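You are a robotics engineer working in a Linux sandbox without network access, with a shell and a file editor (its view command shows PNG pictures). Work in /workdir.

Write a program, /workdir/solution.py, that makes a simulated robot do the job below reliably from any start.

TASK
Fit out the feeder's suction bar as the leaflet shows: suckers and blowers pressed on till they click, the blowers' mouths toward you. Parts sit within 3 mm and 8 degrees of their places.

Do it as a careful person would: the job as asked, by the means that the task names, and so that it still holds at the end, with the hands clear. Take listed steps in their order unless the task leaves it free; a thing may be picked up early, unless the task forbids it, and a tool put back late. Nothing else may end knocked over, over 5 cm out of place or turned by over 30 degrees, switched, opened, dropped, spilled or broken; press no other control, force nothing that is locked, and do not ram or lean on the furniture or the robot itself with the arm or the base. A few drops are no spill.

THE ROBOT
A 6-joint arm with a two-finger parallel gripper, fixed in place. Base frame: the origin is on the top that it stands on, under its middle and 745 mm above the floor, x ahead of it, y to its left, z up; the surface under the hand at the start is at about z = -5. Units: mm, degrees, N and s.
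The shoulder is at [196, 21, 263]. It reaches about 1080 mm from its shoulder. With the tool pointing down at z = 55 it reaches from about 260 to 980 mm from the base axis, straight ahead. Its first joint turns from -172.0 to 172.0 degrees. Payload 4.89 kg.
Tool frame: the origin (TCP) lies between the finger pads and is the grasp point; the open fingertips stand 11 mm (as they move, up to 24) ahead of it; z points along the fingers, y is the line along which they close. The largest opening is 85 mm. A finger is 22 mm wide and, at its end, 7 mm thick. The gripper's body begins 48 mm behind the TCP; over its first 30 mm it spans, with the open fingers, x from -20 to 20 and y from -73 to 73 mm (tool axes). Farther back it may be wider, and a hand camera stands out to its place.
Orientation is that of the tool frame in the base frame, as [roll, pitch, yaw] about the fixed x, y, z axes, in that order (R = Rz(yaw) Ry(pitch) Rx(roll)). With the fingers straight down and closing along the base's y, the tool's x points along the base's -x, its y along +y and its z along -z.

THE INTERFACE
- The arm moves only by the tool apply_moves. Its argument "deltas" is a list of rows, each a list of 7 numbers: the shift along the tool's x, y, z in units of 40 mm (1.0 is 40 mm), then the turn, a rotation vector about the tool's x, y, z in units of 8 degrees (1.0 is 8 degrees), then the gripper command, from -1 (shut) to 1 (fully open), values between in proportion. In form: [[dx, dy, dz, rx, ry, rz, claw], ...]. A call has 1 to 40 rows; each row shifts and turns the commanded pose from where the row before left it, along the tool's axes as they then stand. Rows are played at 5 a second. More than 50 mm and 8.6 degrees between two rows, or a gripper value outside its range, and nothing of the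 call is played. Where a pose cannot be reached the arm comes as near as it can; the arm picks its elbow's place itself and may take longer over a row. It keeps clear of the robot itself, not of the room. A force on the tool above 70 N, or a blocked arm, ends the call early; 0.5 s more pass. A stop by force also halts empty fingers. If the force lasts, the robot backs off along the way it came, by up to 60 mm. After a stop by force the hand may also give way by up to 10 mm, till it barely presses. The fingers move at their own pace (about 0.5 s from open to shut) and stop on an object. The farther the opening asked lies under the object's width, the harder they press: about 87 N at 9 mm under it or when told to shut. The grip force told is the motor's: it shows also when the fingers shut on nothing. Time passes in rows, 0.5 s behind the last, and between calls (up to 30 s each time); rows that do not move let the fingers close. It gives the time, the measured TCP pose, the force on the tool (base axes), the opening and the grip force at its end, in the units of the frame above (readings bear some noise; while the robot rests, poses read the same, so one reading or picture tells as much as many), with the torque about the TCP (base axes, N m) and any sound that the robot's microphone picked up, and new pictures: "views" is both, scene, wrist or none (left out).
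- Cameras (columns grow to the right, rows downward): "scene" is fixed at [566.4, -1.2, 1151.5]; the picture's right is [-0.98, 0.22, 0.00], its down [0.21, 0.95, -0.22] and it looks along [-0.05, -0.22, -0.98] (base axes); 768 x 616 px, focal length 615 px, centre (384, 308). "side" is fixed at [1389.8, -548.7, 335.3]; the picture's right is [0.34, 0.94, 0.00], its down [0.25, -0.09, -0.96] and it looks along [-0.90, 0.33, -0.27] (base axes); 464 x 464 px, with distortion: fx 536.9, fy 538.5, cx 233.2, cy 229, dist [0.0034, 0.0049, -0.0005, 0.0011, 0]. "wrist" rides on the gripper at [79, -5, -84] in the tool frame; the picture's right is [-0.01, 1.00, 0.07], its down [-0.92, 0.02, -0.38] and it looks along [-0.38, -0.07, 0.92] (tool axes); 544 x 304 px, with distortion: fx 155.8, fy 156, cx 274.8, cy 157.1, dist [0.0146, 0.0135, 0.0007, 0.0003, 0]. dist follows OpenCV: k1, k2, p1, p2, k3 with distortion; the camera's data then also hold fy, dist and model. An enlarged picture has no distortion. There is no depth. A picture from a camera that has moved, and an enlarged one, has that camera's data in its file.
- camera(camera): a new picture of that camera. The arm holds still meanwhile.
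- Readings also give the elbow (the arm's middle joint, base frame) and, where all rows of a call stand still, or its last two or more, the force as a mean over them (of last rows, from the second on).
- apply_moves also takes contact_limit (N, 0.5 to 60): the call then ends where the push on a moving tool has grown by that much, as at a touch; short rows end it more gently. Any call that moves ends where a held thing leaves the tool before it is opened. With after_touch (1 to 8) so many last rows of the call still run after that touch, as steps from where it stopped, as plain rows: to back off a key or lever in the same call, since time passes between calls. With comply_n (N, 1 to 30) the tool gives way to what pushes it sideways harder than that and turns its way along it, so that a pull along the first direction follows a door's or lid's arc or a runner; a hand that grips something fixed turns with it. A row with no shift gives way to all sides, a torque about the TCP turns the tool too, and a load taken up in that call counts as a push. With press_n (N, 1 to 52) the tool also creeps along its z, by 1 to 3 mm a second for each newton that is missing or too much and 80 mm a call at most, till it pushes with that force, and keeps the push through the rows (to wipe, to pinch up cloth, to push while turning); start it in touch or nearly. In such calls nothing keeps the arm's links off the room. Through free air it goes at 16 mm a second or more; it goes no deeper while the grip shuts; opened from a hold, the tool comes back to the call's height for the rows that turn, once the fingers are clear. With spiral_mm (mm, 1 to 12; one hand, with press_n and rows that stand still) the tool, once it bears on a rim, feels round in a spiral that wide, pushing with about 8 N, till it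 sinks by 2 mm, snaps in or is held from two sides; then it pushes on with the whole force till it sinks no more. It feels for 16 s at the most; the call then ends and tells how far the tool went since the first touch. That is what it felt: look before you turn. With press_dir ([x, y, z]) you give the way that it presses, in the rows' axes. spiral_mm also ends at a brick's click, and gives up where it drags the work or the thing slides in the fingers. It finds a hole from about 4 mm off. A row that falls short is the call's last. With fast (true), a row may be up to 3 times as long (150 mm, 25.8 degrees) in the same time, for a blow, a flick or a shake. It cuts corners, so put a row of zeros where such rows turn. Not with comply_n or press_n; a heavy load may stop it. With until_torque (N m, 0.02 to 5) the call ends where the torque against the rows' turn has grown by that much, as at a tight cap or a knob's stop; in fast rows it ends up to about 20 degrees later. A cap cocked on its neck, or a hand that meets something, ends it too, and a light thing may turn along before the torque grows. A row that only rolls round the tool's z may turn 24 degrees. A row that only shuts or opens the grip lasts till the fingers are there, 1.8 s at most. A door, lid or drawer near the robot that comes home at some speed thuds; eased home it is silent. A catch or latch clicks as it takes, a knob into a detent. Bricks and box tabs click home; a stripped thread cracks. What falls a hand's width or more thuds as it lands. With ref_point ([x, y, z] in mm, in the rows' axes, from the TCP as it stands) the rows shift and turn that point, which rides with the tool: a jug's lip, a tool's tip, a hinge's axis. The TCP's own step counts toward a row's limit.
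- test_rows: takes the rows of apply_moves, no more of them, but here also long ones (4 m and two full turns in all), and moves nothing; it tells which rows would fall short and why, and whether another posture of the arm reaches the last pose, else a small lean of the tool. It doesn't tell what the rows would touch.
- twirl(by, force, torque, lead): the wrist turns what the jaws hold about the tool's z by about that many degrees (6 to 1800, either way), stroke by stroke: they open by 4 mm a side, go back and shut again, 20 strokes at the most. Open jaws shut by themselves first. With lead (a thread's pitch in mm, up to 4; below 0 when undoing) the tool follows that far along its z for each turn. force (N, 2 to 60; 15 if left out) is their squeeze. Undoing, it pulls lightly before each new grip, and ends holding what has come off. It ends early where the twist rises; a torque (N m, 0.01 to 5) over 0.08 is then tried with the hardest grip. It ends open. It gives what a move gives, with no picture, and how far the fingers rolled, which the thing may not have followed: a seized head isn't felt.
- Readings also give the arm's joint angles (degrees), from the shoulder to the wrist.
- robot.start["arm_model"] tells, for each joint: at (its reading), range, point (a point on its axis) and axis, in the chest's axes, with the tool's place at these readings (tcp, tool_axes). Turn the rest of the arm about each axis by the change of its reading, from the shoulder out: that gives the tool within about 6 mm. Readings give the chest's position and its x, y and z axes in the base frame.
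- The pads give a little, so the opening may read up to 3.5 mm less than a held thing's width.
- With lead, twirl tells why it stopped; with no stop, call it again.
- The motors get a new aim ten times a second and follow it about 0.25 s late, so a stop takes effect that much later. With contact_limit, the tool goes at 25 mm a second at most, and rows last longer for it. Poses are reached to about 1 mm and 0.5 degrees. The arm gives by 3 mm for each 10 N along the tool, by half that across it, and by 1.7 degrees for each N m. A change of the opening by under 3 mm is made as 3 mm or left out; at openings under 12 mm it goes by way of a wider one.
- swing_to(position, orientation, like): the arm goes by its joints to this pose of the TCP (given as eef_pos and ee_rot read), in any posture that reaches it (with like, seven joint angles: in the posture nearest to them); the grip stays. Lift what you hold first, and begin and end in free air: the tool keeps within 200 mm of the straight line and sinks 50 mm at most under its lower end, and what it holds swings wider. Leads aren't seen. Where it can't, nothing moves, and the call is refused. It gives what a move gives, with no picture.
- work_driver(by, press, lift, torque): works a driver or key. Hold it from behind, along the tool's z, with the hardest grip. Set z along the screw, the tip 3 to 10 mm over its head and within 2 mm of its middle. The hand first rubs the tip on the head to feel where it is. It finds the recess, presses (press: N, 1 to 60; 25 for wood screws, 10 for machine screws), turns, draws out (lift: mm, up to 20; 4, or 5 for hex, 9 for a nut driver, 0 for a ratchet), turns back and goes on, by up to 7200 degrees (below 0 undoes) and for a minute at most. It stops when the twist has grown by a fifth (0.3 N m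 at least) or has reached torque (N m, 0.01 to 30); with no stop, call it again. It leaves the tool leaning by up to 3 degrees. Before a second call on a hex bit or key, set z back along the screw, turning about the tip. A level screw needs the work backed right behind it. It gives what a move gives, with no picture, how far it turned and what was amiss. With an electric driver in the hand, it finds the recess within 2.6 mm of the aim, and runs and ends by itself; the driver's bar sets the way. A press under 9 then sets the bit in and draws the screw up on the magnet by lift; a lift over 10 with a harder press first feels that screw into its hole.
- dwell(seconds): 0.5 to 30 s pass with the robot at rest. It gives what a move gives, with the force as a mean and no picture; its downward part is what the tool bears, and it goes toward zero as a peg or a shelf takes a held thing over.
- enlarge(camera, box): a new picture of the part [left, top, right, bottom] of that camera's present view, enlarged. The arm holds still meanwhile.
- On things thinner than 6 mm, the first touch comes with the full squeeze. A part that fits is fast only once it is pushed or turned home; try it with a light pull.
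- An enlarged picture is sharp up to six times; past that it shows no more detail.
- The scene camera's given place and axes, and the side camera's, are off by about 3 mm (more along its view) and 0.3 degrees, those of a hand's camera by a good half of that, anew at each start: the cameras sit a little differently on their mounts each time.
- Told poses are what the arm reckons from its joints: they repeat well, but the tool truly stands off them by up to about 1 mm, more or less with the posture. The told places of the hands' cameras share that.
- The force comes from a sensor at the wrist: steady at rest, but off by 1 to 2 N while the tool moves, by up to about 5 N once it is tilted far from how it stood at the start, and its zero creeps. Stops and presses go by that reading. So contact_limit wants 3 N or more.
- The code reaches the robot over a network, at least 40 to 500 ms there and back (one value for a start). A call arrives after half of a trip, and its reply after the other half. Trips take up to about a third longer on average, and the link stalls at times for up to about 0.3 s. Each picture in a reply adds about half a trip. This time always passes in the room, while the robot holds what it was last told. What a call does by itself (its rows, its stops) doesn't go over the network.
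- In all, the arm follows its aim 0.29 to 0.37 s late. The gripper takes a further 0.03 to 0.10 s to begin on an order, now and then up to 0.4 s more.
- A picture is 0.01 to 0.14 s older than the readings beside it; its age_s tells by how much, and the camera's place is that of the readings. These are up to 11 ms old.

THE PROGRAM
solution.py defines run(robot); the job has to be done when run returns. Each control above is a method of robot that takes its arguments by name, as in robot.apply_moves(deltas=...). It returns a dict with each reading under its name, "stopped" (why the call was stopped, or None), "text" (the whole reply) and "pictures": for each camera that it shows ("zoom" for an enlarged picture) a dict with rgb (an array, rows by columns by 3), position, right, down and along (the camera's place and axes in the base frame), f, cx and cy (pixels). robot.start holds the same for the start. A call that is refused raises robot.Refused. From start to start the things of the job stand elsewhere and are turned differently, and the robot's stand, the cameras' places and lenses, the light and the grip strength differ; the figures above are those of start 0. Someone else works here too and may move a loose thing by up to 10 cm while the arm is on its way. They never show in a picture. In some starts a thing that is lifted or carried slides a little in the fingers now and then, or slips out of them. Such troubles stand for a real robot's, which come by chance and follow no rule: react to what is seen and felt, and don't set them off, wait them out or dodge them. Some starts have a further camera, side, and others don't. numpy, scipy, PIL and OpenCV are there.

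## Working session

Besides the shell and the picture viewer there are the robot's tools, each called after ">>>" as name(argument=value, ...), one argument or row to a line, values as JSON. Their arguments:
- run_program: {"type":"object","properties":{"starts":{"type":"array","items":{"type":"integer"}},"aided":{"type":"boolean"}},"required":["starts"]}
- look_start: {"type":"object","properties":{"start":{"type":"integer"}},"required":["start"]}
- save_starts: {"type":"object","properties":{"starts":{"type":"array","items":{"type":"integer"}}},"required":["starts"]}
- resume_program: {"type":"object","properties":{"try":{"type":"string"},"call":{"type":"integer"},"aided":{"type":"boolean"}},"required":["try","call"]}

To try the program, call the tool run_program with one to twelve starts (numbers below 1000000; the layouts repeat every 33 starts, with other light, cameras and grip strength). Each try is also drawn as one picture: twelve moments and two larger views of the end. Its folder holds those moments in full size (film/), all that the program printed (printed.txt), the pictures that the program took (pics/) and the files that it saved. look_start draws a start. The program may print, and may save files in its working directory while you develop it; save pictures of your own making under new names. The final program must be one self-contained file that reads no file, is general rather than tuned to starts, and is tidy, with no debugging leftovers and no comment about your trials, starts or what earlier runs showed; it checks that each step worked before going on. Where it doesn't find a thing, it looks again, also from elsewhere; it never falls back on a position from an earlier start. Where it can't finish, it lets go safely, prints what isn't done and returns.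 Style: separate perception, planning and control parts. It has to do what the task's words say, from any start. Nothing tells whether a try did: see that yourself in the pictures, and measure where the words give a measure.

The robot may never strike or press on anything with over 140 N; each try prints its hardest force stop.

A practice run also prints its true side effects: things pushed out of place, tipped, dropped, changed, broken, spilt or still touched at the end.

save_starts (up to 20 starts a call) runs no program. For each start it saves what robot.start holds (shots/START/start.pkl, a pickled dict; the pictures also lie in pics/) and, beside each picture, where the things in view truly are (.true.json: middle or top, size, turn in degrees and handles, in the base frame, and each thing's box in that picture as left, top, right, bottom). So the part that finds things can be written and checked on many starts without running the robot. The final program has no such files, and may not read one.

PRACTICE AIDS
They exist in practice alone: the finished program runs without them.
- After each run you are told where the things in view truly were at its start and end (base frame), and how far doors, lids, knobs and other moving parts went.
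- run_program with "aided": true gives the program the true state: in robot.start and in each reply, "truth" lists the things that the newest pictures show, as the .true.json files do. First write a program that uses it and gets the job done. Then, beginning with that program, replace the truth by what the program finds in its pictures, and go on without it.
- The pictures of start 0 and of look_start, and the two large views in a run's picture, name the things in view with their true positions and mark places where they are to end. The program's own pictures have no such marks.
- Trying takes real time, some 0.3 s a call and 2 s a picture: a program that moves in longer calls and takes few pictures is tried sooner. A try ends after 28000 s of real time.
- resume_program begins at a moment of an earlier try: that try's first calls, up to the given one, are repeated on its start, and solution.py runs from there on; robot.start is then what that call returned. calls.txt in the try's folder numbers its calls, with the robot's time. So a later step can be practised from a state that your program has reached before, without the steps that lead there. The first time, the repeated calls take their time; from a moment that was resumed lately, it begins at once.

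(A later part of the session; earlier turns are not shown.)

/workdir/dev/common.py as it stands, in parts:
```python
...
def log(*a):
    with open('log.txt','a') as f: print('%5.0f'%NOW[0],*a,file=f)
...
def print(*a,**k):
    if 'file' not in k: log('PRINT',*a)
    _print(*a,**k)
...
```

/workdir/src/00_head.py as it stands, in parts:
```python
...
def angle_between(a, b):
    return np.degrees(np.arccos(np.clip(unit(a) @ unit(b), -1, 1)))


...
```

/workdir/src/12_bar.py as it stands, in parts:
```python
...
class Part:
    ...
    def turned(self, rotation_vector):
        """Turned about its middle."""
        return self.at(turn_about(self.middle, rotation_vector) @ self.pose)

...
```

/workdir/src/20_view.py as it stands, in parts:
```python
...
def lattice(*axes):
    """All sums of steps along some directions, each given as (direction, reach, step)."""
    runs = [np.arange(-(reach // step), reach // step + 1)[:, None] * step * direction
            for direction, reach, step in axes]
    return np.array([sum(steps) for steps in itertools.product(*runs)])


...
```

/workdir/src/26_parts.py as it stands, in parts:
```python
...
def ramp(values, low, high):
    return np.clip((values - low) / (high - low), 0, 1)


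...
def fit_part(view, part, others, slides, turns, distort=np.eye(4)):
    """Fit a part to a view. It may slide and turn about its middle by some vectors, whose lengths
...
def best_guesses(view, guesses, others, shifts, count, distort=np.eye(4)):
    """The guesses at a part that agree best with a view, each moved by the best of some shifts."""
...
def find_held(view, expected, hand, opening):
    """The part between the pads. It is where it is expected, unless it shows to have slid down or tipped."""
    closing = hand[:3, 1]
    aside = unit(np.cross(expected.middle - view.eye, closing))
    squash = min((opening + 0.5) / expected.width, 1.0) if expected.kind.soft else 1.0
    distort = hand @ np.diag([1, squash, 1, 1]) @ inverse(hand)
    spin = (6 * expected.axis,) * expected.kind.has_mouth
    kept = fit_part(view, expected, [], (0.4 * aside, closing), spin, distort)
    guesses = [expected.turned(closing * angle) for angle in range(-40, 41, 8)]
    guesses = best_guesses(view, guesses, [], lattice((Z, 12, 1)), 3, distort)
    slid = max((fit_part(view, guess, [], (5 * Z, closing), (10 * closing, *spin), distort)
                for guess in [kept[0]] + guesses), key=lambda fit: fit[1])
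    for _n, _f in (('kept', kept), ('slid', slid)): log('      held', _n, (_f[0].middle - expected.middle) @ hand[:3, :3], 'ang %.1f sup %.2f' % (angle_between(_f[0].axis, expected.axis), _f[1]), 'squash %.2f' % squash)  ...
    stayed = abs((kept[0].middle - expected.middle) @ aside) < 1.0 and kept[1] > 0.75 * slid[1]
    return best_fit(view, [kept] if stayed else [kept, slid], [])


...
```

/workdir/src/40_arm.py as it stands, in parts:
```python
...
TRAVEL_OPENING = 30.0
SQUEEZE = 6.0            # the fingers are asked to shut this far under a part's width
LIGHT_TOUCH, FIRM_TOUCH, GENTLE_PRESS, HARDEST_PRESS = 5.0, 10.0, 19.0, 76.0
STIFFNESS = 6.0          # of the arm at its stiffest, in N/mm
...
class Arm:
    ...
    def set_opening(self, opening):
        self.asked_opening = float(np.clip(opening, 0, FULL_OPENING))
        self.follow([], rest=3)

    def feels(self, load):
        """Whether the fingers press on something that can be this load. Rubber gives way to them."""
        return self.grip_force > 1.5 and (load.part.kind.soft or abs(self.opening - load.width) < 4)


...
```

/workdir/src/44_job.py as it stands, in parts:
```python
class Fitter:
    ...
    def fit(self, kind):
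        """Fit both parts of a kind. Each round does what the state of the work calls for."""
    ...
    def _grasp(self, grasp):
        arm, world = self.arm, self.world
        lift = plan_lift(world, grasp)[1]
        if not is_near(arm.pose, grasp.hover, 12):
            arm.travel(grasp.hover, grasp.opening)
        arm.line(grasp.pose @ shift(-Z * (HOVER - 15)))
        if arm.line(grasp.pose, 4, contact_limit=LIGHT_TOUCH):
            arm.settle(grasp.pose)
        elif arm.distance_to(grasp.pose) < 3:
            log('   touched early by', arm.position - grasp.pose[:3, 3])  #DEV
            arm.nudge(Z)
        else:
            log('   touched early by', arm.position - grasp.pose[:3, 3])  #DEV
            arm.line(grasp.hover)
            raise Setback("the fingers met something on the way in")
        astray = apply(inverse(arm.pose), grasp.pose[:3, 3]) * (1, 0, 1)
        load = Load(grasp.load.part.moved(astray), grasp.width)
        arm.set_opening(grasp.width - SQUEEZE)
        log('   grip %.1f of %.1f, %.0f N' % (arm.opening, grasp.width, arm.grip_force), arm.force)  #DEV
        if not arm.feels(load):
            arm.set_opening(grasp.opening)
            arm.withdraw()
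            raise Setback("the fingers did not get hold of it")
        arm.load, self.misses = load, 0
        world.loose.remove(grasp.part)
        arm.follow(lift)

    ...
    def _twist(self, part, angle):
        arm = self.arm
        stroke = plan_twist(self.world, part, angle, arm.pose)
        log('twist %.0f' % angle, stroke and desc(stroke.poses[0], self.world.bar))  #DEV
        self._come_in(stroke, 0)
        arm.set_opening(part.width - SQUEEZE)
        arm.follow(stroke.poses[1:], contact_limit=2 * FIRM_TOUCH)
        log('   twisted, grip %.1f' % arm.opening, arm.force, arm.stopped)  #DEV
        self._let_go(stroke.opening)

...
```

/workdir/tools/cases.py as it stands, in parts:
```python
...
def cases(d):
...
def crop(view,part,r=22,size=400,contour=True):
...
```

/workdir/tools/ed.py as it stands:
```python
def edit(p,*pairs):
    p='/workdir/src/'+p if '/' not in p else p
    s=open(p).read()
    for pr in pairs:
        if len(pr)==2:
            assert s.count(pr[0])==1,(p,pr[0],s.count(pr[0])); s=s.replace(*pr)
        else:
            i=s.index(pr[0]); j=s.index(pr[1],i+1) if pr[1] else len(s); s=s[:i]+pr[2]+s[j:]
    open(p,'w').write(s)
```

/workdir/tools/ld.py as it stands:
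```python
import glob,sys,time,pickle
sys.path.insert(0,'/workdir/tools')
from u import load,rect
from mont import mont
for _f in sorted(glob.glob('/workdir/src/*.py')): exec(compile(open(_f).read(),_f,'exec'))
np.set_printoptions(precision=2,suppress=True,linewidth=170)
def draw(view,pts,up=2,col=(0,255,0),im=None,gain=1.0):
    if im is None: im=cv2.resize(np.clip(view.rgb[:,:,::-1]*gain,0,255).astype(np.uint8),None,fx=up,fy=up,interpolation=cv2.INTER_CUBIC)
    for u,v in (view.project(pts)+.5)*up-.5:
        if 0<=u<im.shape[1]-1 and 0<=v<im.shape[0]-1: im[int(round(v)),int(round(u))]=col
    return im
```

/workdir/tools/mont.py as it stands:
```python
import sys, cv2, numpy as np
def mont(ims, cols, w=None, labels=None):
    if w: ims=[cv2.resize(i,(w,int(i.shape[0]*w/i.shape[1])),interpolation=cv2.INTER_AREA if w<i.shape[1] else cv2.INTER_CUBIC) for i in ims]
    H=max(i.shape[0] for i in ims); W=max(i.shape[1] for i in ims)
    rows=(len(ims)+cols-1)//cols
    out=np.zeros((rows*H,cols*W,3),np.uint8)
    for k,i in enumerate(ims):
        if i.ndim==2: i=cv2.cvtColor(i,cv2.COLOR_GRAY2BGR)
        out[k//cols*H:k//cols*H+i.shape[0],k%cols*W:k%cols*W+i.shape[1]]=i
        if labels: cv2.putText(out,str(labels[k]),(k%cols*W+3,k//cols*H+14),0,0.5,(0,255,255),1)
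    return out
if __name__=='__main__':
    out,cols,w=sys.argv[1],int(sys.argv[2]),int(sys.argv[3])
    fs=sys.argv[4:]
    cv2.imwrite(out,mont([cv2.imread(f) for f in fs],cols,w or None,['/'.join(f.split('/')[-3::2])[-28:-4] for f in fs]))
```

```bash
cd /workdir; for d in runs/054*; do echo -n "$d: "; grep -h "jab\|stopped in row .*the force on the tool passed\|END\|clicked" $d/log.txt | sed 's/.*jab //; s/.*limit at \([0-9]*\).*/!\1/; s/.*clicked/g/; s/.*END clicks \([0-9]*\).*/=\1/' | tr '\n' ' '; echo; done; grep -v "  fit[0-9]" runs/054_start78/log.txt | awk '/fetch blue/{f=1} /fetch red/{f=0} f' | cut -c1-150 | head -90
```

```text
runs/054_start43: g 34 43 g 70 43 =6 
runs/054_start66: g g g 25 34 28 =6 
runs/054_start69: 19 40 37 37 g g !78 =6 
runs/054_start70: g 25 g g g 25 =6 
runs/054_start71: g g g 28 g =6 
runs/054_start72: g g g 31 40 =6 
runs/054_start73: g 22 g g 34 40 =6 
runs/054_start74: g g g 43 g =6 
runs/054_start75: g g g g g =6 
runs/054_start76: g 46 40 46 40 43 =6 
runs/054_start77: g 46 46 =6 
runs/054_start78: 55 49 52 46 40 =6 
  371 fetch blue [ 505.  -177.4    1.2] tilt 0 yaw 60 lean 0 w 26
  374    hover [ 503.6 -178.4    1.2] moved [-1.4 -1.   0. ] merit 0.86 ERR [-0.4 -0.4  0.2] tilt 0/0
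  386    grip 20.8 of 26.2, 6 N [-0.9  0.5  1.2]
  388 deliver -25 yaw 75 lean 0 descent 33.4
  389       held kept [-0.5  0.1 -0.4] ang 0.0 sup 0.29 squash 0.81
  389       held slid [-0.  -0.1 -2.8] ang 30.7 sup 0.40 squash 0.81
  389    load ERR [-0.4  0.3  1.6] tilt 31/0
  389    aim: bar [-0.2 -0.1  0. ] hand [-9.4  0.1  5.6] [ 0.  30.7  0. ]
  391       held kept [ 0.  -0.1  0. ] ang 0.0 sup 0.41 squash 0.81
  391       held slid [-3.  0.  5.] ang 29.7 sup 0.50 squash 0.81
  391    load ERR [-0.3 -0.4  1.2] tilt 0/31
  391    aim: bar [0.5 0.3 0. ] hand [-0.   0.1 -0. ] [ 0.  0. -0.]
  395    depth -4.5 side [ 0.3 -0.3] F [-0.5  0.5  0.7] grip 20.8 6
  397 PRINT small blue sucker: it did not go on its seat
  397 deliver -25 yaw 75 lean 31 descent 33.4
  398       held kept [-0.  0. -0.] ang 0.0 sup 0.42 squash 0.81
  398       held slid [-2.5  0.1  4.2] ang 31.2 sup 0.47 squash 0.81
  398    load ERR [ 0.3 -0.2  1.2] tilt 0/32
  398    aim: bar [0.3 0.4 0. ] hand [ 0. -0.  0.] [0. 0. 0.]
  402    spiral at -4.0
  409    !! [] stopped in row 3: the held thing left the tool; the commanded pose is now the measured one
  409    depth 7.4 side [-2.7  4.5] F [-1.8  0.1  7.5] grip 20.8 5
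  410    !! ['heard: thud'] 
  420 PRINT small blue sucker: it does not show on its seat
  420 fetch blue [ 480.2 -245.9    1.2] tilt 0 yaw 150 lean 0 w 26
  423    hover [ 479.  -246.7    1.2] moved [-1.2 -0.8  0. ] merit 0.84 ERR [-0.   0.3  0.2] tilt 0/0
  435    grip 19.2 of 26.2, 8 N [-0.7  0.1  2.4]
  437 deliver -25 yaw 165 lean 0 descent 33.4
  439       held kept [ 0.2 -0.3  0.1] ang 0.0 sup 0.37 squash 0.75
  439       held slid [ 0.  -0.3  0.3] ang 0.5 sup 0.43 squash 0.75
  439    load ERR [-0.6  0.3  0.4] tilt 0/1
  439    aim: bar [0.1 0.2 0. ] hand [-0.2  0.3 -0.1] [ 0.  0. -0.]
  450    spiral at 1.1
  453    !! [] stopped in row 3: it sank and bears again, or is held from two sides; the commanded pose i
  453    depth 6.8 side [ 0.2 -0.3] F [-2.6  0.5  7.5] grip 25.7 48
  457    seated: height 1.4 angle -0.0 ERR [-0.7 -0.4 -0.5] tilt 1/0
  457 press yaw 165 lean 0
  477    slant [-16.    7.8  -0. ] 
  511    !! ['heard: snap'] 
  511    jab 49
  511    pressed: borne False felt height 1.4 side [-0.2 -0.1]
  514    seated: height -0.2 angle -0.0 ERR [ 0.3 -0.3 -1.1] tilt 0/0
  514    lead scene blue [950. 355.] merit 0.00 ERR [371.4 301.2  -1.8] tilt 0/68
  514    lead scene blue [594.  59.] merit 0.39 ERR [ 3.   0.1 -0.7] tilt 68/68
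  514 fetch blue [587.   60.1   2.3] tilt 68 yaw 127 lean 30 w 27
  521    hover [584.2  59.5   2.3] moved [-2.9 -0.5 -0. ] merit 0.45 ERR [ 0.2 -0.5 -0.7] tilt 69/68
  534    grip 21.6 of 27.1, 1 N [-0.5  0.1  2.1]
  538 PRINT small blue sucker: the fingers did not get hold of it
  538 fetch blue [584.2  59.5   2.3] tilt 69 yaw 128 lean 30 w 27
  541    hover [585.7  52.9   2.3] moved [ 1.5 -6.6 -0. ] merit 0.52 ERR [-0.3 -0.1 -0.7] tilt 70/69
  541 fetch blue [585.7  52.9   2.3] tilt 70 yaw -57 lean -10 w 27
  550    hover [585.1  53.1   2.3] moved [-0.6  0.2  0. ] merit 0.47 ERR [-0.9  0.1 -0.7] tilt 69/69
  563    grip 20.8 of 26.7, 1 N [-0.2  0.2  0.8]
  566 PRINT small blue sucker: the fingers did not get hold of it
  566 fetch blue [585.1  53.1   2.3] tilt 69 yaw -57 lean -10 w 27
  569    hover [583.2  49.8   2.3] moved [-1.8 -3.3  0. ] merit 0.56 ERR [-0.8 -0.2 -0.7] tilt 69/69
  603 fetch blue [583.2  49.8   2.3] tilt 68 yaw 122 lean 30 w 27
  610    hover [583.4  50.    2.3] moved [0.2 0.3 0. ] merit 0.54 ERR [-0.6  0.  -0.7] tilt 69/69
  622    grip 20.8 of 27.1, 0 N [-0.2  0.4  1.3]
  626 PRINT small blue sucker: the fingers did not get hold of it
  626 fetch blue [583.4  50.    2.3] tilt 69 yaw 122 lean 30 w 27
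  628    hover [580.3  46.4   2.3] moved [-3.1 -3.6  0. ] merit 0.54 ERR [ 0.3 -0.6 -0.7] tilt 69/69
  640    grip 20.8 of 26.8, 0 N [-0.8  0.2  1.3]
  644 PRINT small blue sucker: the fingers did not get hold of it
  644 fetch blue [580.3  46.4   2.3] tilt 69 yaw 123 lean 30 w 27
  647    hover [576.9  43.3   2.3] moved [-3.4 -3.2 -0. ] merit 0.51 ERR [-0.1 -0.7 -0.7] tilt 70/69
  660    grip 20.8 of 26.8, 1 N [-0.3  0.2  1.4]
  663 PRINT small blue sucker: the fingers did not get hold of it
  663 fetch blue [576.9  43.3   2.3] tilt 70 yaw 123 lean 30 w 27
  666    hover [572.9  40.8   2.3] moved [-4.  -2.4  0. ] merit 0.52 ERR [-0.1 -0.2 -0.7] tilt 70/69
  678    grip 20.8 of 26.7, 0 N [-0.5  0.3  1.1]
  682 PRINT small blue sucker: the fingers did not get hold of it
  682 fetch blue [572.9  40.8   2.3] tilt 70 yaw 123 lean 30 w 27
  685    hover [569.4  38.1   2.3] moved [-3.5 -2.8  0. ] merit 0.50 ERR [ 0.4  0.1 -0.7] tilt 70/69
  692    grip 21.3 of 26.7, 2 N [-0.3  0.3  1.5]
  693 PRINT a small blue sucker slipped out of the fingers
  693    lead scene blue [952. 357.] merit 0.00 ERR [386.3 323.2 -47.8] tilt 0/87
  693    lead scene blue [776. 447.] merit 0.00 ERR [197.6 409.1 -47.8] tilt 0/87
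  693    lead wrist blue [576.  35.] merit 0.00 ERR [  5.2  -4.4 -47.8] tilt 0/87
  699    lead scene blue [546.  11.] merit 0.28 ERR [ 2.7  0.5 -0.7] tilt 69/69
  699    lead scene blue [952. 355.] merit 0.00 ERR [410.4 349.3  -1.8] tilt 0/69
  699    lead scene blue [188. 137.] merit 0.00 ERR [-369.7  119.7   -1.8] tilt 0/69
  699    lead scene blue [266.  43.] merit 0.00 ERR [-292.7   40.3   -1.8] tilt 0/69
  699    lead wrist blue [950. 345.] merit 0.00 ERR [399.5 341.2  -1.8] tilt 0/69
  708    lead scene blue [548.  11.] merit 0.29 ERR [ 2.6  0.5 -0.7] tilt 69/69
  708    lead scene blue [952. 355.] merit 0.00 ERR [410.4 349.6  -1.8] tilt 0/69
  708    lead scene blue [776. 445.] merit 0.00 ERR [221.6 435.1  -1.8] tilt 0/69
  708    lead scene blue [186. 135.] merit 0.00 ERR [-370.3  120.5   -1.8] tilt 0/69
  708    lead wrist blue [544.  11.] merit 0.46 ERR [-0.1 -0.7 -0.7] tilt 69/69
  708 fetch blue [544.9  11.3   2.3] tilt 69 yaw 35 lean 10 w 26
```

```bash
cd /workdir; grep -v "  fit[0-9]\|held" runs/054_start72/log.txt | awk '/fetch red/{f=1} f' | cut -c1-150 | head -48
```

```text
  421 fetch red [ 479.2 -190.3    5.2] tilt 90 yaw 115 lean -30 w 32
  431    hover [ 479.5 -190.     5.2] moved [0.3 0.2 0. ] merit 0.82 ERR [ 0.3 -0.2  0.2] tilt 90/90 yaw 66/-113.0
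  444    grip 31.6 of 32.3, 56 N [1.1 1.2 0.2]
  445 deliver -75 yaw 120 lean 60 descent 38.7
  449 PRINT a red blower slipped out of the fingers
  449    lead wrist red [ 538. -267.] merit 0.66 ERR [-0.2 -0.7  0.2] tilt 90/90 yaw -87/93.0
  449 fetch red [ 537.5 -262.2    5.2] tilt 90 yaw -128 lean -20 w 47
  463    hover [ 537.6 -261.9    5.2] moved [0.1 0.4 0. ] merit 0.57 ERR [-0.3 -0.4  0.2] tilt 90/90 yaw -88/93.0
  476    grip 46.8 of 46.9, 68 N [ 0.2  0.6 -0.3]
  477 deliver BENCH yaw -41 lean 58 descent 45.0
  494    hover [406.9 322.2  14.8] moved [ 2.4 -0.4 -8.6] merit 0.57 ERR [ 0.9 -0.4  0.6] tilt 62/62 yaw -90/0.0
  494 fetch red [406.9 322.2  14.8] tilt 62 yaw -131 lean 58 w 16
  510    hover [406.2 322.2  14.8] moved [-0.7 -0.   0. ] merit 0.66 ERR [ 0.2 -0.4  0.6] tilt 62/62 yaw -90/0.0
  517    grip 15.6 of 15.6, 53 N [ 0.6  0.3 -0.2]
  518 PRINT a red blower slipped out of the fingers
  518    lead wrist red [404. 321.] merit 0.60 ERR [ 0.4 -0.6  0.6] tilt 62/62 yaw -93/-3.0
  518 fetch red [403.3 321.   14.8] tilt 62 yaw -134 lean 58 w 16
  532    hover [403.4 319.6  14.8] moved [ 0.1 -1.4  0. ] merit 0.46 ERR [ 0.6 -2.1  0.6] tilt 62/62 yaw -94/-3.0
  544    grip 15.6 of 15.6, 53 N [ 0.6  0.2 -0.4]
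  546 deliver 75 yaw 90 lean -4 descent 38.7
  555    load ERR [ 0.3  0.4 -0.5] tilt 2/0 yaw 133/-139.0
  555    aim: bar [0.  0.6 0. ] hand [ 0.8  0.2 -2.3] [ 0.  -1.9  2. ]
  557    load ERR [1.3 0.4 0.1] tilt 0/2 yaw 130/-140.0
  557    aim: bar [-0.1  0.4  0. ] hand [0.2 0.1 0.1] [-0.1  0.  -1.2]
  569    pushed 7, -0.9 over floor
  573    dab [0. 0. 0.] touch 3.5 now 7.9 side [ 0.2 -0.4]
  573    load ERR [ 1.1  0.7 -0.1] tilt 0/2 yaw 131/-139.0
  573    depth 7.9 side [ 0.3 -0.3] F [0.5 0.4 3. ] grip 15.6 88
  577    seated: height 4.2 angle 0.4 ERR [ 0.2  1.2 -1.6] tilt 0/2 yaw 131/-139.0
  577 press yaw 90 lean 0
  599    slant [-23.9  -0.1  -0. ] 
  614    !! ['heard: snap'] 
  614    jab 31
  614    pressed: borne False felt height 4.7 side [0.1 1.2]
  617    seated: height -0.5 angle 0.9 ERR [ 0.1 -0.1 -0.4] tilt 1/1 yaw 130/-140.0
  617 fetch red [ 411.2 -209.9    5.2] tilt 90 yaw -77 lean 0 w 32
  625    hover [ 410.7 -210.5    5.2] moved [-0.5 -0.6  0. ] merit 0.63 ERR [-0.2 -0.8  0.2] tilt 90/90 yaw -125/55.0
  633    grip 31.6 of 32.3, 53 N [0.3 0.3 0.1]
  635 PRINT a red blower slipped out of the fingers
  635    lead scene red [ 418. -185.] merit 0.70 ERR [ 0.2 -0.7  0.2] tilt 90/90 yaw 29/28.0
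  635 fetch red [ 414.1 -187.4    5.2] tilt 90 yaw -102 lean 0 w 32
  640    hover [ 414.3 -187.7    5.2] moved [ 0.2 -0.2 -0. ] merit 0.66 ERR [ 0.4 -1.   0.2] tilt 90/90 yaw 28/28.0
  653    grip 31.6 of 32.3, 53 N [0.4 0.3 0. ]
  654 deliver BENCH yaw 169 lean 0 descent 45.0
  667    hover [475.3 242.6   5.2] moved [ 0.3 -0.5 -1.4] merit 0.66 ERR [0.4 0.4 0.2] tilt 90/90 yaw -59/-60.0
  667 fetch red [475.3 242.6   5.2] tilt 90 yaw -10 lean 58 w 32
  677    hover [475.4 242.4   5.2] moved [ 0.1 -0.1  0. ] merit 0.70 ERR [0.5 0.3 0.2] tilt 90/90 yaw -59/-60.0
  690    grip 31.6 of 32.3, 51 N [2.3 2.6 1.2]
```

```bash
cd /workdir; cat > /tmp/t.py <<'EOF'
exec(open('/workdir/tools/ld.py').read()); exec(open('/workdir/tools/cases.py').read())
C=[c for c in cases('runs/054_start78') if c[0]=='find_held' and c[3][0].kind.colour=='blue']
ims=[]
for name,n,view,a,T in C[:4]:
    p,m=find_held(view,*a)
    ims.append(np.vstack([crop(view,a[0],26,380,False),crop(view,p,26,380)]))
cv2.imwrite('/tmp/m.png',np.hstack(ims))
EOF
export OMP_NUM_THREADS=1; python3 /tmp/t.py; grep -h -A1 "held kept" runs/0[345]*/log.txt | grep -v "^--" | paste - - | awk '{for(i=1;i<=NF;i++){if($i=="ang")a=$(i+1); if($i=="sup"){s1=s2;s2=$(i+1)}; if($i=="squash")q=$(i+1)}; if(a>6||s1<0.8*s2) print q,s1,s2,a}' | sort | column -c 160
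```

```text
bash: column: command not found
```

View /tmp/m.png

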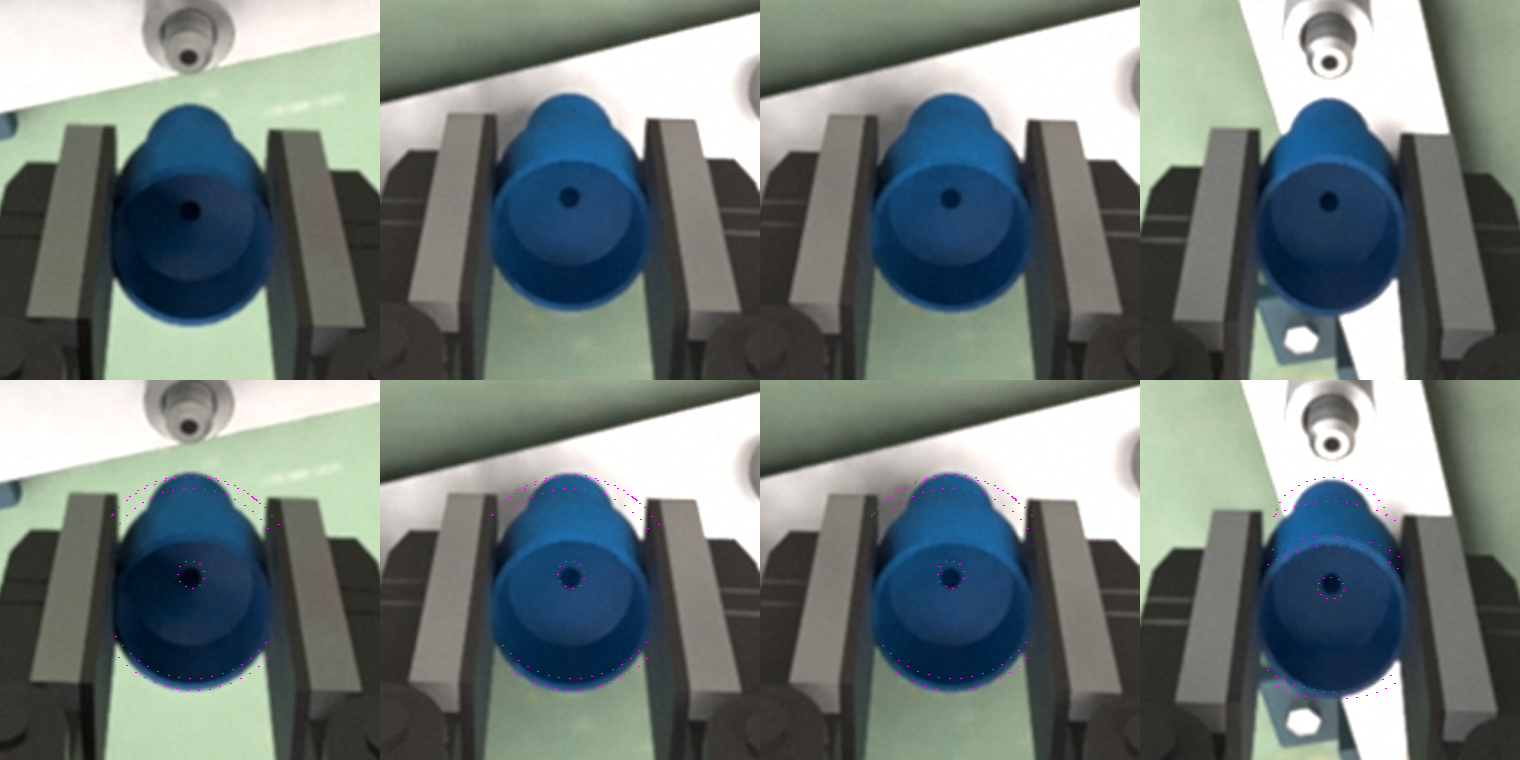

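```bash
cd /workdir; cat > /tmp/t.py <<'EOF'
import glob,re
n=0
for f in sorted(glob.glob('runs/0[345]*/log.txt')):
    L=open(f).read().splitlines()
    for i,l in enumerate(L):
        if 'held kept' in l:
            n+=1
            k=float(re.search(r'sup (\S+)',l).group(1)); m=re.search(r'slid \[(.*)\] ang (\S+) sup (\S+) squash (\S+)',L[i+1]); d=[float(x) for x in m.group(1).split()]
            if float(m.group(2))>5 or k<0.8*float(m.group(3)) or max(map(abs,d))>1.5: print(f[5:-8],L[i+2].split()[1:3],'kept',k,'slid',m.group(3),d,m.group(2),L[i+3].split('load')[-1])
print(n)
EOF
python3 /tmp/t.py
```

```text
030_start13 ['fit027', 'black'] kept 0.5 slid 0.67 [0.5, 0.3, 0.9] 0.9  
030_start13 ['fit031', 'black'] kept 0.35 slid 0.49 [0.5, 0.9, 0.7] 0.5  
030_start15 ['fit037', 'steel'] kept 0.42 slid 0.68 [-0.2, 0.0, -0.2] 3.2  ERR [-0.6 -0.1 -0.1] tilt 3/0
030_start15 ['fit041', 'black'] kept 0.49 slid 0.65 [0.9, -0.2, 1.5] 0.5  ERR [-0.1 -0.2 -1.2] tilt 0/0
030_start15 ['fit053', 'blue'] kept 0.37 slid 0.51 [0.7, -0.4, 1.2] 0.6  ERR [-0.6 -0.   0.1] tilt 1/0
030_start15 ['fit070', 'red'] kept 0.21 slid 0.23 [-0.2, 0.1, -0.2] 6.8  ERR [-0.9 -0.5 -0.2] tilt 0/0 yaw 62/150.0
033_start13 ['fit018', 'brass'] kept 0.37 slid 0.77 [-0.0, 0.7, 2.0] 0.7  
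033_start13 ['fit027', 'black'] kept 0.53 slid 0.69 [0.7, 0.1, 1.0] 0.7  
033_start13 ['fit031', 'black'] kept 0.45 slid 0.61 [0.0, 0.3, 1.0] 0.7  
033_start16 ['fit025', 'black'] kept 0.51 slid 0.70 [0.0, 0.2, 1.8] 0.2  ERR [-0.6  0.1 -0.8] tilt 0/0
033_start16 ['fit059', 'red'] kept 0.32 slid 0.40 [-0.3, 0.0, -0.4] 2.8  ERR [0.5 0.2 0.4] tilt 0/1 yaw -150/-60.0
033_start17 ['fit046', 'blue'] kept 0.44 slid 0.56 [0.0, 0.5, 1.5] 0.7  ERR [-0.3 -0.2  0.1] tilt 0/0
033_start17 ['fit061', 'red'] kept 0.3 slid 0.32 [-2.4, 0.0, -3.8] 17.5  ERR [-0.6 -1.  -0.4] tilt 0/0 yaw -72/20.0
033_start18 ['fit030', 'black'] kept 0.35 slid 0.45 [0.4, -0.3, 0.4] 1.3  ERR [-0.2 -0.4  0.1] tilt 0/0
033_start18 ['fit038', 'blue'] kept 0.31 slid 0.49 [0.5, -0.2, 1.0] 0.1  ERR [0.6 0.2 0.6] tilt 0/0
033_start5 ['fit022', 'brass'] kept 0.57 slid 0.87 [-0.0, -0.6, -0.1] 2.2  ERR [-0.4 -0.5 -0.4] tilt 2/0
033_start5 ['fit028', 'steel'] kept 0.49 slid 0.54 [-0.0, -0.3, -0.2] 5.4  ERR [-0.2 -0.2  0.3] tilt 0/0
033_start5 ['fit035', 'black'] kept 0.31 slid 0.47 [0.0, -0.1, -0.3] 1.6  ERR [-0.3 -0.5  1.5] tilt 2/1
033_start5 ['fit047', 'blue'] kept 0.38 slid 0.49 [-0.0, -0.8, 1.0] 0.4  ERR [-0.7 -0.5  0.5] tilt 1/0
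033_start7 ['fit029', 'steel'] kept 0.54 slid 0.69 [-0.0, -1.0, -0.0] 3.6  ERR [0.3 0.7 0. ] tilt 0/0
035_start33 ['fit019', 'brass'] kept 0.6 slid 0.83 [-0.0, 0.3, -0.0] 1.4  ERR [ 0.1  0.4 -0. ] tilt 2/0
035_start33 ['fit035', 'steel'] kept 0.56 slid 0.87 [-0.1, 0.1, -0.2] 3.8  ERR [ 0.1  0.8 -0.5] tilt 4/0
035_start33 ['fit039', 'black'] kept 0.6 slid 0.65 [0.0, -0.4, 2.0] 0.5  ERR [-0.5 -0.4 -0.6] tilt 1/1
035_start33 ['fit043', 'black'] kept 0.46 slid 0.69 [-0.0, -0.3, 1.5] 0.7  ERR [-0.6  0.2 -1.1] tilt 1/0
035_start33 ['fit051', 'blue'] kept 0.44 slid 0.56 [-0.0, -0.2, -0.7] 2.0  ERR [-0.5 -0.1 -1.1] tilt 0/2
035_start34 ['fit021', 'brass'] kept 0.34 slid 0.73 [0.0, -0.2, 1.6] 0.8  ERR [-0.2 -1.   1.3] tilt 1/0
035_start35 ['fit036', 'black'] kept 0.39 slid 0.56 [0.7, 0.7, 1.0] 0.4  ERR [ 0.5 -0.5 -0.4] tilt 0/0
035_start35 ['fit039', 'black'] kept 0.44 slid 0.58 [-0.0, 0.8, 2.1] 0.9  ERR [ 0.  -0.1  1.4] tilt 0/0
035_start35 ['fit054', 'red'] kept 0.15 slid 0.23 [-0.2, -0.7, -0.4] 16.1  ERR [ 2.3 -1.   1. ] tilt 16/0 yaw -106/-14.0
035_start36 ['fit035', 'blue'] kept 0.33 slid 0.44 [-0.1, -0.2, -0.5] 1.4  
035_start37 ['fit018', 'brass'] kept 0.52 slid 0.81 [-0.0, -0.5, 0.0] 2.5  ERR [-0.8 -0.4  0. ] tilt 2/0
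035_start37 ['fit024', 'steel'] kept 0.63 slid 0.80 [0.8, -0.0, 0.1] 1.1  
035_start37 ['fit041', 'blue'] kept 0.29 slid 0.53 [0.0, -0.1, 2.0] 0.5  
035_start39 ['fit023', 'brass'] kept 0.48 slid 0.73 [-0.1, -0.1, -0.2] 2.6  ERR [-0.3  0.5  0.4] tilt 3/0
035_start39 ['fit042', 'blue'] kept 0.42 slid 0.49 [-0.0, 0.5, -1.2] 31.7  ERR [ 0.6 -0.4  0.2] tilt 0/0
035_start39 ['fit060', 'red'] kept 0.52 slid 0.69 [-0.1, -0.4, -0.1] 1.0  ERR [0.6 0.5 0.5] tilt 1/0 yaw -26/64.0
035_start41 ['fit023', 'steel'] kept 0.4 slid 0.42 [0.0, 0.2, 0.4] 7.3  
035_start41 ['fit041', 'blue'] kept 0.34 slid 0.54 [-0.8, 0.2, 1.4] 4.6  
035_start42 ['fit056', 'red'] kept 0.24 slid 0.30 [-2.8, -0.1, -4.4] 18.0  ERR [ 0.5 -0.3 -0.6] tilt 0/1 yaw 35/126.0
035_start45 ['fit058', 'red'] kept 0.3 slid 0.39 [-0.2, 0.9, -0.1] 1.7  ERR [-1.2 -0.1  0.3] tilt 0/1 yaw 126/-146.0
035_start52 ['fit028', 'steel'] kept 0.33 slid 0.64 [0.3, -0.2, 0.9] 1.7  ERR [-0.7 -0.6 -1.1] tilt 2/0
035_start52 ['fit048', 'red'] kept 0.26 slid 0.40 [-0.1, -1.1, -0.1] 1.8  ERR [-0.  -1.2  0.5] tilt 2/1 yaw 91/-177.0
035_start52 ['fit056', 'red'] kept 0.14 slid 0.29 [-0.9, -0.0, -1.5] 0.4  ERR [-0.6 -0.2 -0.3] tilt 0/2 yaw -65/24.0
037_start38 ['fit049', 'blue'] kept 0.41 slid 0.56 [0.2, -0.5, -0.6] 1.8  ERR [-0.5 -0.4  0.9] tilt 2/0
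037_start38 ['fit071', 'red'] kept 0.46 slid 0.60 [0.4, -0.5, 0.7] 0.7  ERR [-1.2 -0.4  0.7] tilt 0/1 yaw -107/-14.0
037_start40 ['fit031', 'steel'] kept 0.43 slid 0.73 [-0.3, 0.0, -0.1] 3.3  ERR [-0.2 -0.   0.2] tilt 3/0
037_start40 ['fit047', 'steel'] kept 0.45 slid 0.66 [0.7, -0.6, 0.7] 1.5  ERR [-0.8  0.7  0.4] tilt 1/0
037_start44 ['fit044', 'blue'] kept 0.46 slid 0.59 [0.7, -0.3, 0.7] 0.9  ERR [-0.2 -0.2 -0.1] tilt 0/0
037_start48 ['fit033', 'black'] kept 0.55 slid 0.70 [0.4, 0.1, 1.0] 1.2  ERR [-0.2  0.2  0.2] tilt 0/0
037_start48 ['fit056', 'red'] kept 0.27 slid 0.34 [0.1, -0.1, 0.2] 3.3  ERR [-0.2 -0.6 -0.1] tilt 0/1 yaw 77/166.0
037_start67 ['fit036', 'brass'] kept 0.47 slid 0.60 [0.5, 1.3, 0.6] 10.9  ERR [0.7 0.1 0.2] tilt 0/0
037_start67 ['fit046', 'black'] kept 0.55 slid 0.71 [0.7, 1.1, 0.5] 1.1  ERR [ 0.3  1.  -0.5] tilt 0/1
037_start67 ['fit057', 'blue'] kept 0.31 slid 0.50 [-0.6, 1.0, -0.9] 0.9  ERR [ 0.2 -0.5 -0. ] tilt 1/0
037_start67 ['fit080', 'red'] kept 0.19 slid 0.27 [-0.9, 0.1, -1.4] 5.0  ERR [  0.6  -0.7 -35.7] tilt 5/179 yaw 27/-63.0
037_start67 ['fit086', 'red'] kept 0.46 slid 0.68 [0.8, 0.7, 0.6] 1.0  ERR [ 0.3 -0.1 -0.7] tilt 1/1 yaw 26/117.0
037_start68 ['fit080', 'red'] kept 0.7 slid 0.72 [-0.4, -0.3, -0.2] 5.6  ERR [ 0.7 -0.1  0.7] tilt 0/0 yaw 109/-164.0
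038_start44 ['fit063', 'red'] kept 0.2 slid 0.43 [0.1, -0.4, 1.8] 0.6  ERR [-0.2  0.3 -1. ] tilt 1/1 yaw 95/-176.0
038_start47 ['fit036', 'black'] kept 0.52 slid 0.70 [0.2, -0.6, 2.1] 0.7  ERR [-0.4 -0.8 -0.5] tilt 1/4
038_start48 ['fit036', 'black'] kept 0.63 slid 0.65 [0.0, 0.3, 1.7] 0.4  ERR [0.2 0.9 0.3] tilt 0/0
038_start48 ['fit040', 'black'] kept 0.42 slid 0.63 [0.0, 0.3, 2.3] 0.2  ERR [ 0.7 -0.8 -1.1] tilt 0/0
038_start48 ['fit069', 'red'] kept 0.25 slid 0.32 [0.1, -0.2, 0.2] 3.1  ERR [-0.2 -0.2  0.2] tilt 0/1 yaw 78/166.0
051_start48 ['fit015', 'red'] kept 0.34 slid 0.56 [0.0, 0.6, -0.1] 1.5  ERR [ 0.6 -0.7 -0.3] tilt 1/1 yaw 129/-138.0
054_start43 ['fit050', 'red'] kept 0.25 slid 0.30 [-3.7, -0.8, -3.8] 25.2  ERR [-0.8  0.7  0.2] tilt 0/0 yaw 37/125.0
054_start66 ['fit071', 'red'] kept 0.52 slid 0.67 [0.7, -0.2, 0.6] 2.6  ERR [ 1.  -0.1  0.5] tilt 0/1 yaw 112/-157.0
054_start69 ['fit036', 'black'] kept 0.34 slid 0.44 [0.2, -0.0, 0.6] 2.5  ERR [-0.6  1.   0.2] tilt 1/1
054_start70 ['fit021', 'steel'] kept 0.23 slid 0.59 [0.4, -0.0, 1.9] 0.2  
054_start70 ['fit024', 'steel'] kept 0.63 slid 0.81 [0.7, -0.1, -0.0] 1.7  
054_start71 ['fit022', 'brass'] kept 0.54 slid 0.85 [-0.2, -0.3, -0.1] 2.0  ERR [ 0.7 -0.2 -0.1] tilt 2/0
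054_start71 ['fit028', 'steel'] kept 0.44 slid 0.46 [0.0, -0.1, -0.8] 5.2  ERR [ 0.  -0.1  0.1] tilt 0/0
054_start71 ['fit051', 'blue'] kept 0.62 slid 0.65 [0.0, -0.1, 2.3] 0.6  ERR [ 0.8 -1.1 -1.5] tilt 1/0
054_start71 ['fit065', 'red'] kept 0.3 slid 0.41 [0.3, 0.2, 0.3] 3.1  ERR [-0.8  0.1 -0.4] tilt 3/1 yaw 101/-170.0
054_start72 ['fit056', 'red'] kept 0.09 slid 0.43 [0.2, -0.2, 2.3] 1.9  ERR [ 0.3  0.4 -0.5] tilt 2/0 yaw 133/-139.0
054_start73 ['fit039', 'black'] kept 0.43 slid 0.48 [2.6, -0.0, -2.0] 10.2  ERR [0.6 0.3 0.4] tilt 0/0
054_start73 ['fit047', 'blue'] kept 0.27 slid 0.55 [-0.0, 0.3, 2.1] 0.8  ERR [-0.3 -0.3 -0.6] tilt 1/1
054_start73 ['fit051', 'red'] kept 0.44 slid 0.53 [0.1, -0.1, 0.1] 5.7  ERR [-0.7 -0.8  0.2] tilt 0/1 yaw -42/53.0
054_start73 ['fit052', 'red'] kept 0.55 slid 0.54 [-0.3, -0.0, -0.2] 5.1  ERR [-1.3 -0.2 -0.6] tilt 0/1 yaw -38/57.0
054_start74 ['fit039', 'blue'] kept 0.47 slid 0.49 [0.0, 0.1, -1.5] 31.8  
054_start77 ['fit028', 'black'] kept 0.27 slid 0.51 [0.3, 0.4, 1.9] 2.6  ERR [-0.5  0.6 -1.1] tilt 2/0
054_start77 ['fit048', 'red'] kept 0.25 slid 0.38 [0.4, 0.0, 2.0] 8.8  ERR [ 0.1  0.7 -0.8] tilt 9/1 yaw 93/-177.0
054_start77 ['fit050', 'red'] kept 0.35 slid 0.35 [-0.1, 0.5, -3.2] 11.3  ERR [-0.8  0.3 -0.6] tilt 0/9 yaw 93/-178.0
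054_start77 ['fit060', 'red'] kept 0.63 slid 0.83 [-0.3, 0.1, 0.7] 5.9  ERR [-0.2  0.3 -0.5] tilt 6/6 yaw 89/179.0
054_start78 ['fit018', 'steel'] kept 0.47 slid 0.59 [0.0, -0.2, -2.0] 1.6  ERR [ 1.   0.3 -1.2] tilt 0/1
054_start78 ['fit030', 'black'] kept 0.4 slid 0.55 [0.0, 0.7, 1.9] 0.1  ERR [ 0.3 -0.8 -1.3] tilt 0/0
054_start78 ['fit034', 'black'] kept 0.36 slid 0.46 [0.7, 0.4, 0.7] 1.1  ERR [-0.4 -0.1  0.3] tilt 0/0
054_start78 ['fit037', 'blue'] kept 0.29 slid 0.40 [-0.0, -0.1, -2.8] 30.7  ERR [-0.4  0.3  1.6] tilt 31/0
054_start78 ['fit038', 'blue'] kept 0.41 slid 0.50 [-3.0, 0.0, 5.0] 29.7  ERR [-0.3 -0.4  1.2] tilt 0/31
054_start78 ['fit039', 'blue'] kept 0.42 slid 0.47 [-2.5, 0.1, 4.2] 31.2  ERR [ 0.3 -0.2  1.2] tilt 0/32
054_start78 ['fit088', 'red'] kept 0.18 slid 0.32 [1.4, 1.2, 4.9] 25.8  ERR [ 0.6 -2.2 -1.5] tilt 26/1 yaw -80/12.0
502
```

```bash
cd /workdir; cat > /tmp/e.py <<'EOF'
exec(open('/workdir/tools/ed.py').read())
edit('26_parts.py',
("    kept = fit_part(view, expected, [], (0.4","    for _n, _f in",'''
    def loose_fit(guess):
        part, support = fit_part(view, guess, [], (5 * Z, closing), (10 * closing, *spin), distort)
        return part, support * (1 - ramp(angle_between(part.axis, expected.axis), 6, 26))

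    kept = fit_part(view, expected, [], (0.4 * aside, closing), spin, distort)
    guesses = [expected.turned(closing * angle) for angle in (-8, 0, 8)]
    guesses = best_guesses(view, guesses, [], lattice((Z, 12, 1)), 3, distort)
    slid = max(map(loose_fit, [kept[0]] + guesses), key=lambda fit: fit[1])
'''),
("unless it shows to have slid down or tipped.","unless it shows to have slid or tipped a little."))
edit('44_job.py',
("""        arm.set_opening(grasp.width - SQUEEZE)
""","""        arm.grip(grasp.width)
"""),
("arm.set_opening(part.width - SQUEEZE)","arm.grip(part.width)"))
edit('40_arm.py',
("SQUEEZE = 6.0            # the fingers are asked to shut this far under a part's width\n","SQUEEZES = (6.0, 9.5)    # the fingers are asked to shut this far under a part's width\n"),
("    def feels(self, load):",'''    def grip(self, width):
        """Shut the fingers on a part; farther if it is so soft that they hardly press it."""
        for squeeze in SQUEEZES:
            self.set_opening(width - squeeze)
            if self.grip_force > 2.8:
                return

    def feels(self, load):'''))
EOF
python3 /tmp/e.py; grep -h " grip .* of " runs/0[345]*/log.txt | awk '{w=$5+0; if ($3<w-3) print int($6)}' | sort -n | uniq -c | tr '\n' ';'; cat > /tmp/t.py <<'EOF'
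exec(open('/workdir/tools/ld.py').read()); exec(open('/workdir/tools/cases.py').read())
import glob
for d in sorted(glob.glob('runs/054*'))[int(sys.argv[1])::2]:
  for name,n,view,a,T in cases(d):
    if name!='find_held': continue
    p,m=find_held(view,*a); ang=angle_between(p.axis,a[0].axis); dd=(p.middle-a[0].middle)@a[1][:3,:3]
    if ang>4 or m<0.27 or np.abs(dd).max()>2.5: print(d,n,p.kind.colour,'%.1f %.2f'%(ang,m),dd.round(1))
EOF
export OMP_NUM_THREADS=1; python3 /tmp/t.py 0 & python3 /tmp/t.py 1; wait
```

```text
      8 0;      3 1;      3 2;     36 3;     46 4;     43 5;     32 6;     19 7;     19 8;      8 9;      7 10;      1 11;      1 12;      1 13;runs/054_start66 72 red 0.0 0.00 [-0.1  0.5 -0. ]
runs/054_start66 78 red 0.0 0.00 [-0.   0.6 -0. ]
runs/054_start70 53 red 0.0 0.00 [-0.3  0.1 -0.2]
runs/054_start72 73 red 0.0 0.00 [-0.1 -0.3 -0.1]
runs/054_start74 57 red 0.0 0.00 [-0.1  0.  -0. ]
runs/054_start76 58 red 0.0 0.00 [0.4 0.4 0.2]
runs/054_start78 87 red 0.0 0.22 [-0.4 -0.  -0.3]
runs/054_start78 88 red 1.8 0.24 [-0.   0.5  0.1]
runs/054_start78 96 red 0.0 0.00 [-0.2 -0.5 -0.2]
runs/054_start43 50 red 0.0 0.00 [0.1 0.2 0.1]
runs/054_start71 65 red 3.1 0.00 [0.3 0.2 0.3]
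runs/054_start73 61 red 0.0 0.00 [-0.3  0.2 -0.2]
runs/054_start75 50 red 0.0 0.00 [-0.2  0.1 -0.1]
runs/054_start75 59 red 0.0 0.00 [-0.1  0.9 -0.1]
runs/054_start77 60 red 5.3 0.84 [-0.7  0.2  1.4]
```

```bash
cd /workdir; grep -v "  fit[0-9]\|held" runs/054_start43/log.txt | awk '/fetch red/{f=1} f' | cut -c1-150 | grep -v "fetch\|hover\|BENCH" | head -44; grep -h slant runs/054*/log.txt | tr -d '[]' | awk '{printf "%.0f ", sqrt($3*$3+$4*$4)}'
```

```text
  509    grip 15.7 of 15.8, 38 N [-0.1  0.3  0.3]
  542    grip 32.5 of 32.6, 36 N [-2.  -2.   1.2]
  543 deliver 75 yaw -165 lean -44 descent 38.8
  549    load ERR [-0.5 -0.2 -0. ] tilt 0/0 yaw 31/124.0
  549    aim: bar [ 0.1 -0.1  0. ] hand [ 0.1 -0.7 -0.3] [-1.8  0.  -1.8]
  549 PRINT red blower: it has shifted in the fingers
  549 deliver 75 yaw -165 lean -44 descent 38.8
  552    load ERR [-0.2  0.1 -0.5] tilt 0/1 yaw 31/124.0
  552    aim: bar [0.3 0.1 0. ] hand [ 0.1 -0.1  0.1] [ 0. -0.  0.]
  571    pushed 12, -0.3 over floor
  575    dab [0. 0. 0.] touch 0.7 now 7.2 side [-0.5  0.1]
  575    load ERR [-0.8  0.7  0.2] tilt 0/0 yaw 37/125.0
  575    depth 7.1 side [-0.5  0.5] F [3.2 1.4 2.4] grip 31.9 68
  579    seated: height 6.5 angle 158.7 ERR [-0.5  0.   0. ] tilt 0/0 yaw 33/125.0
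  579 twist 159 yaw 111 lean 0
  594    twisted, grip 15.7 [0.9 2.8 0.5] None
  598    seated: height 6.2 angle -1.2 ERR [ 0.3  0.5 -0.1] tilt 1/1 yaw -167/-77.0
  598 press yaw -90 lean 0
  616    slant [ 0.9  8.1 -0. ] 
  671    !! ['heard: snap'] 
  671    jab 70
  671    pressed: borne False felt height 2.8 side [ 0.1 -0.6]
  674    seated: height 2.5 angle -1.4 ERR [-0.5  0.3  1.3] tilt 2/2 yaw -167/-77.0
  699    grip 31.9 of 32.6, 34 N [-0.3 -0.  -0.3]
  724    grip 32.5 of 32.6, 35 N [-1.7 -2.6  1.6]
  725 deliver -75 yaw -15 lean -32 descent 38.8
  732    load ERR [ 0.4 -0.1 -0.2] tilt 0/1 yaw -174/-86.0
  732    aim: bar [0.1 0.5 0. ] hand [-0.5  0.3  0. ] [ 1.1 -0.   1.8]
  744    pushed 10, -0.3 over floor
  748    dab [0. 0. 0.] touch 3.2 now 7.3 side [-0.2  0.4]
  748    load ERR [ 0.3  0.  -0.7] tilt 0/0 yaw -178/-88.0
  748    depth 7.1 side [-0.4  0.5] F [-1.5 -1.2  0.6] grip 32.5 68
  751    seated: height 6.8 angle 10.1 ERR [ 0.1 -0.6 -0.6] tilt 1/0 yaw -178/-88.0
  751 twist 10 yaw -100 lean 0
  760    twisted, grip 15.7 [-0.4 -0.2 -0.6] None
  764    seated: height 6.9 angle -0.4 ERR [-0.5  0.2 -0.3] tilt 1/0 yaw -168/-78.0
  764 press yaw -90 lean 0
  787    slant [-18.4  19.3  -0. ] 
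  813    !! ['heard: snap'] 
  813    jab 43
  813    pressed: borne False felt height 4.3 side [ 0.3 -0.6]
  816    seated: height -0.7 angle -0.6 ERR [-0.5  0.4 -1.1] tilt 0/1 yaw -167/-78.0
  818 review black height 0.6 angle 0.0 ERR [-0.1  0.4 -0.1] tilt 0/0
  821 review black height 0.2 angle -0.0 ERR [-0.8 -0.6 -0.5] tilt 0/0
13 23 23 7 8 27 21 18 24 16 17 13 22 14 21 22 16 7 15 22 5 19 15 26 5 21 22 6 15 24 16 5 0 11 24 24 6 15 15 5 7 18 15 20 25 28 21 7 17 20 4 8 21 13 16 15 19 19 18 0 27 8 9 18 20 18 12 
```

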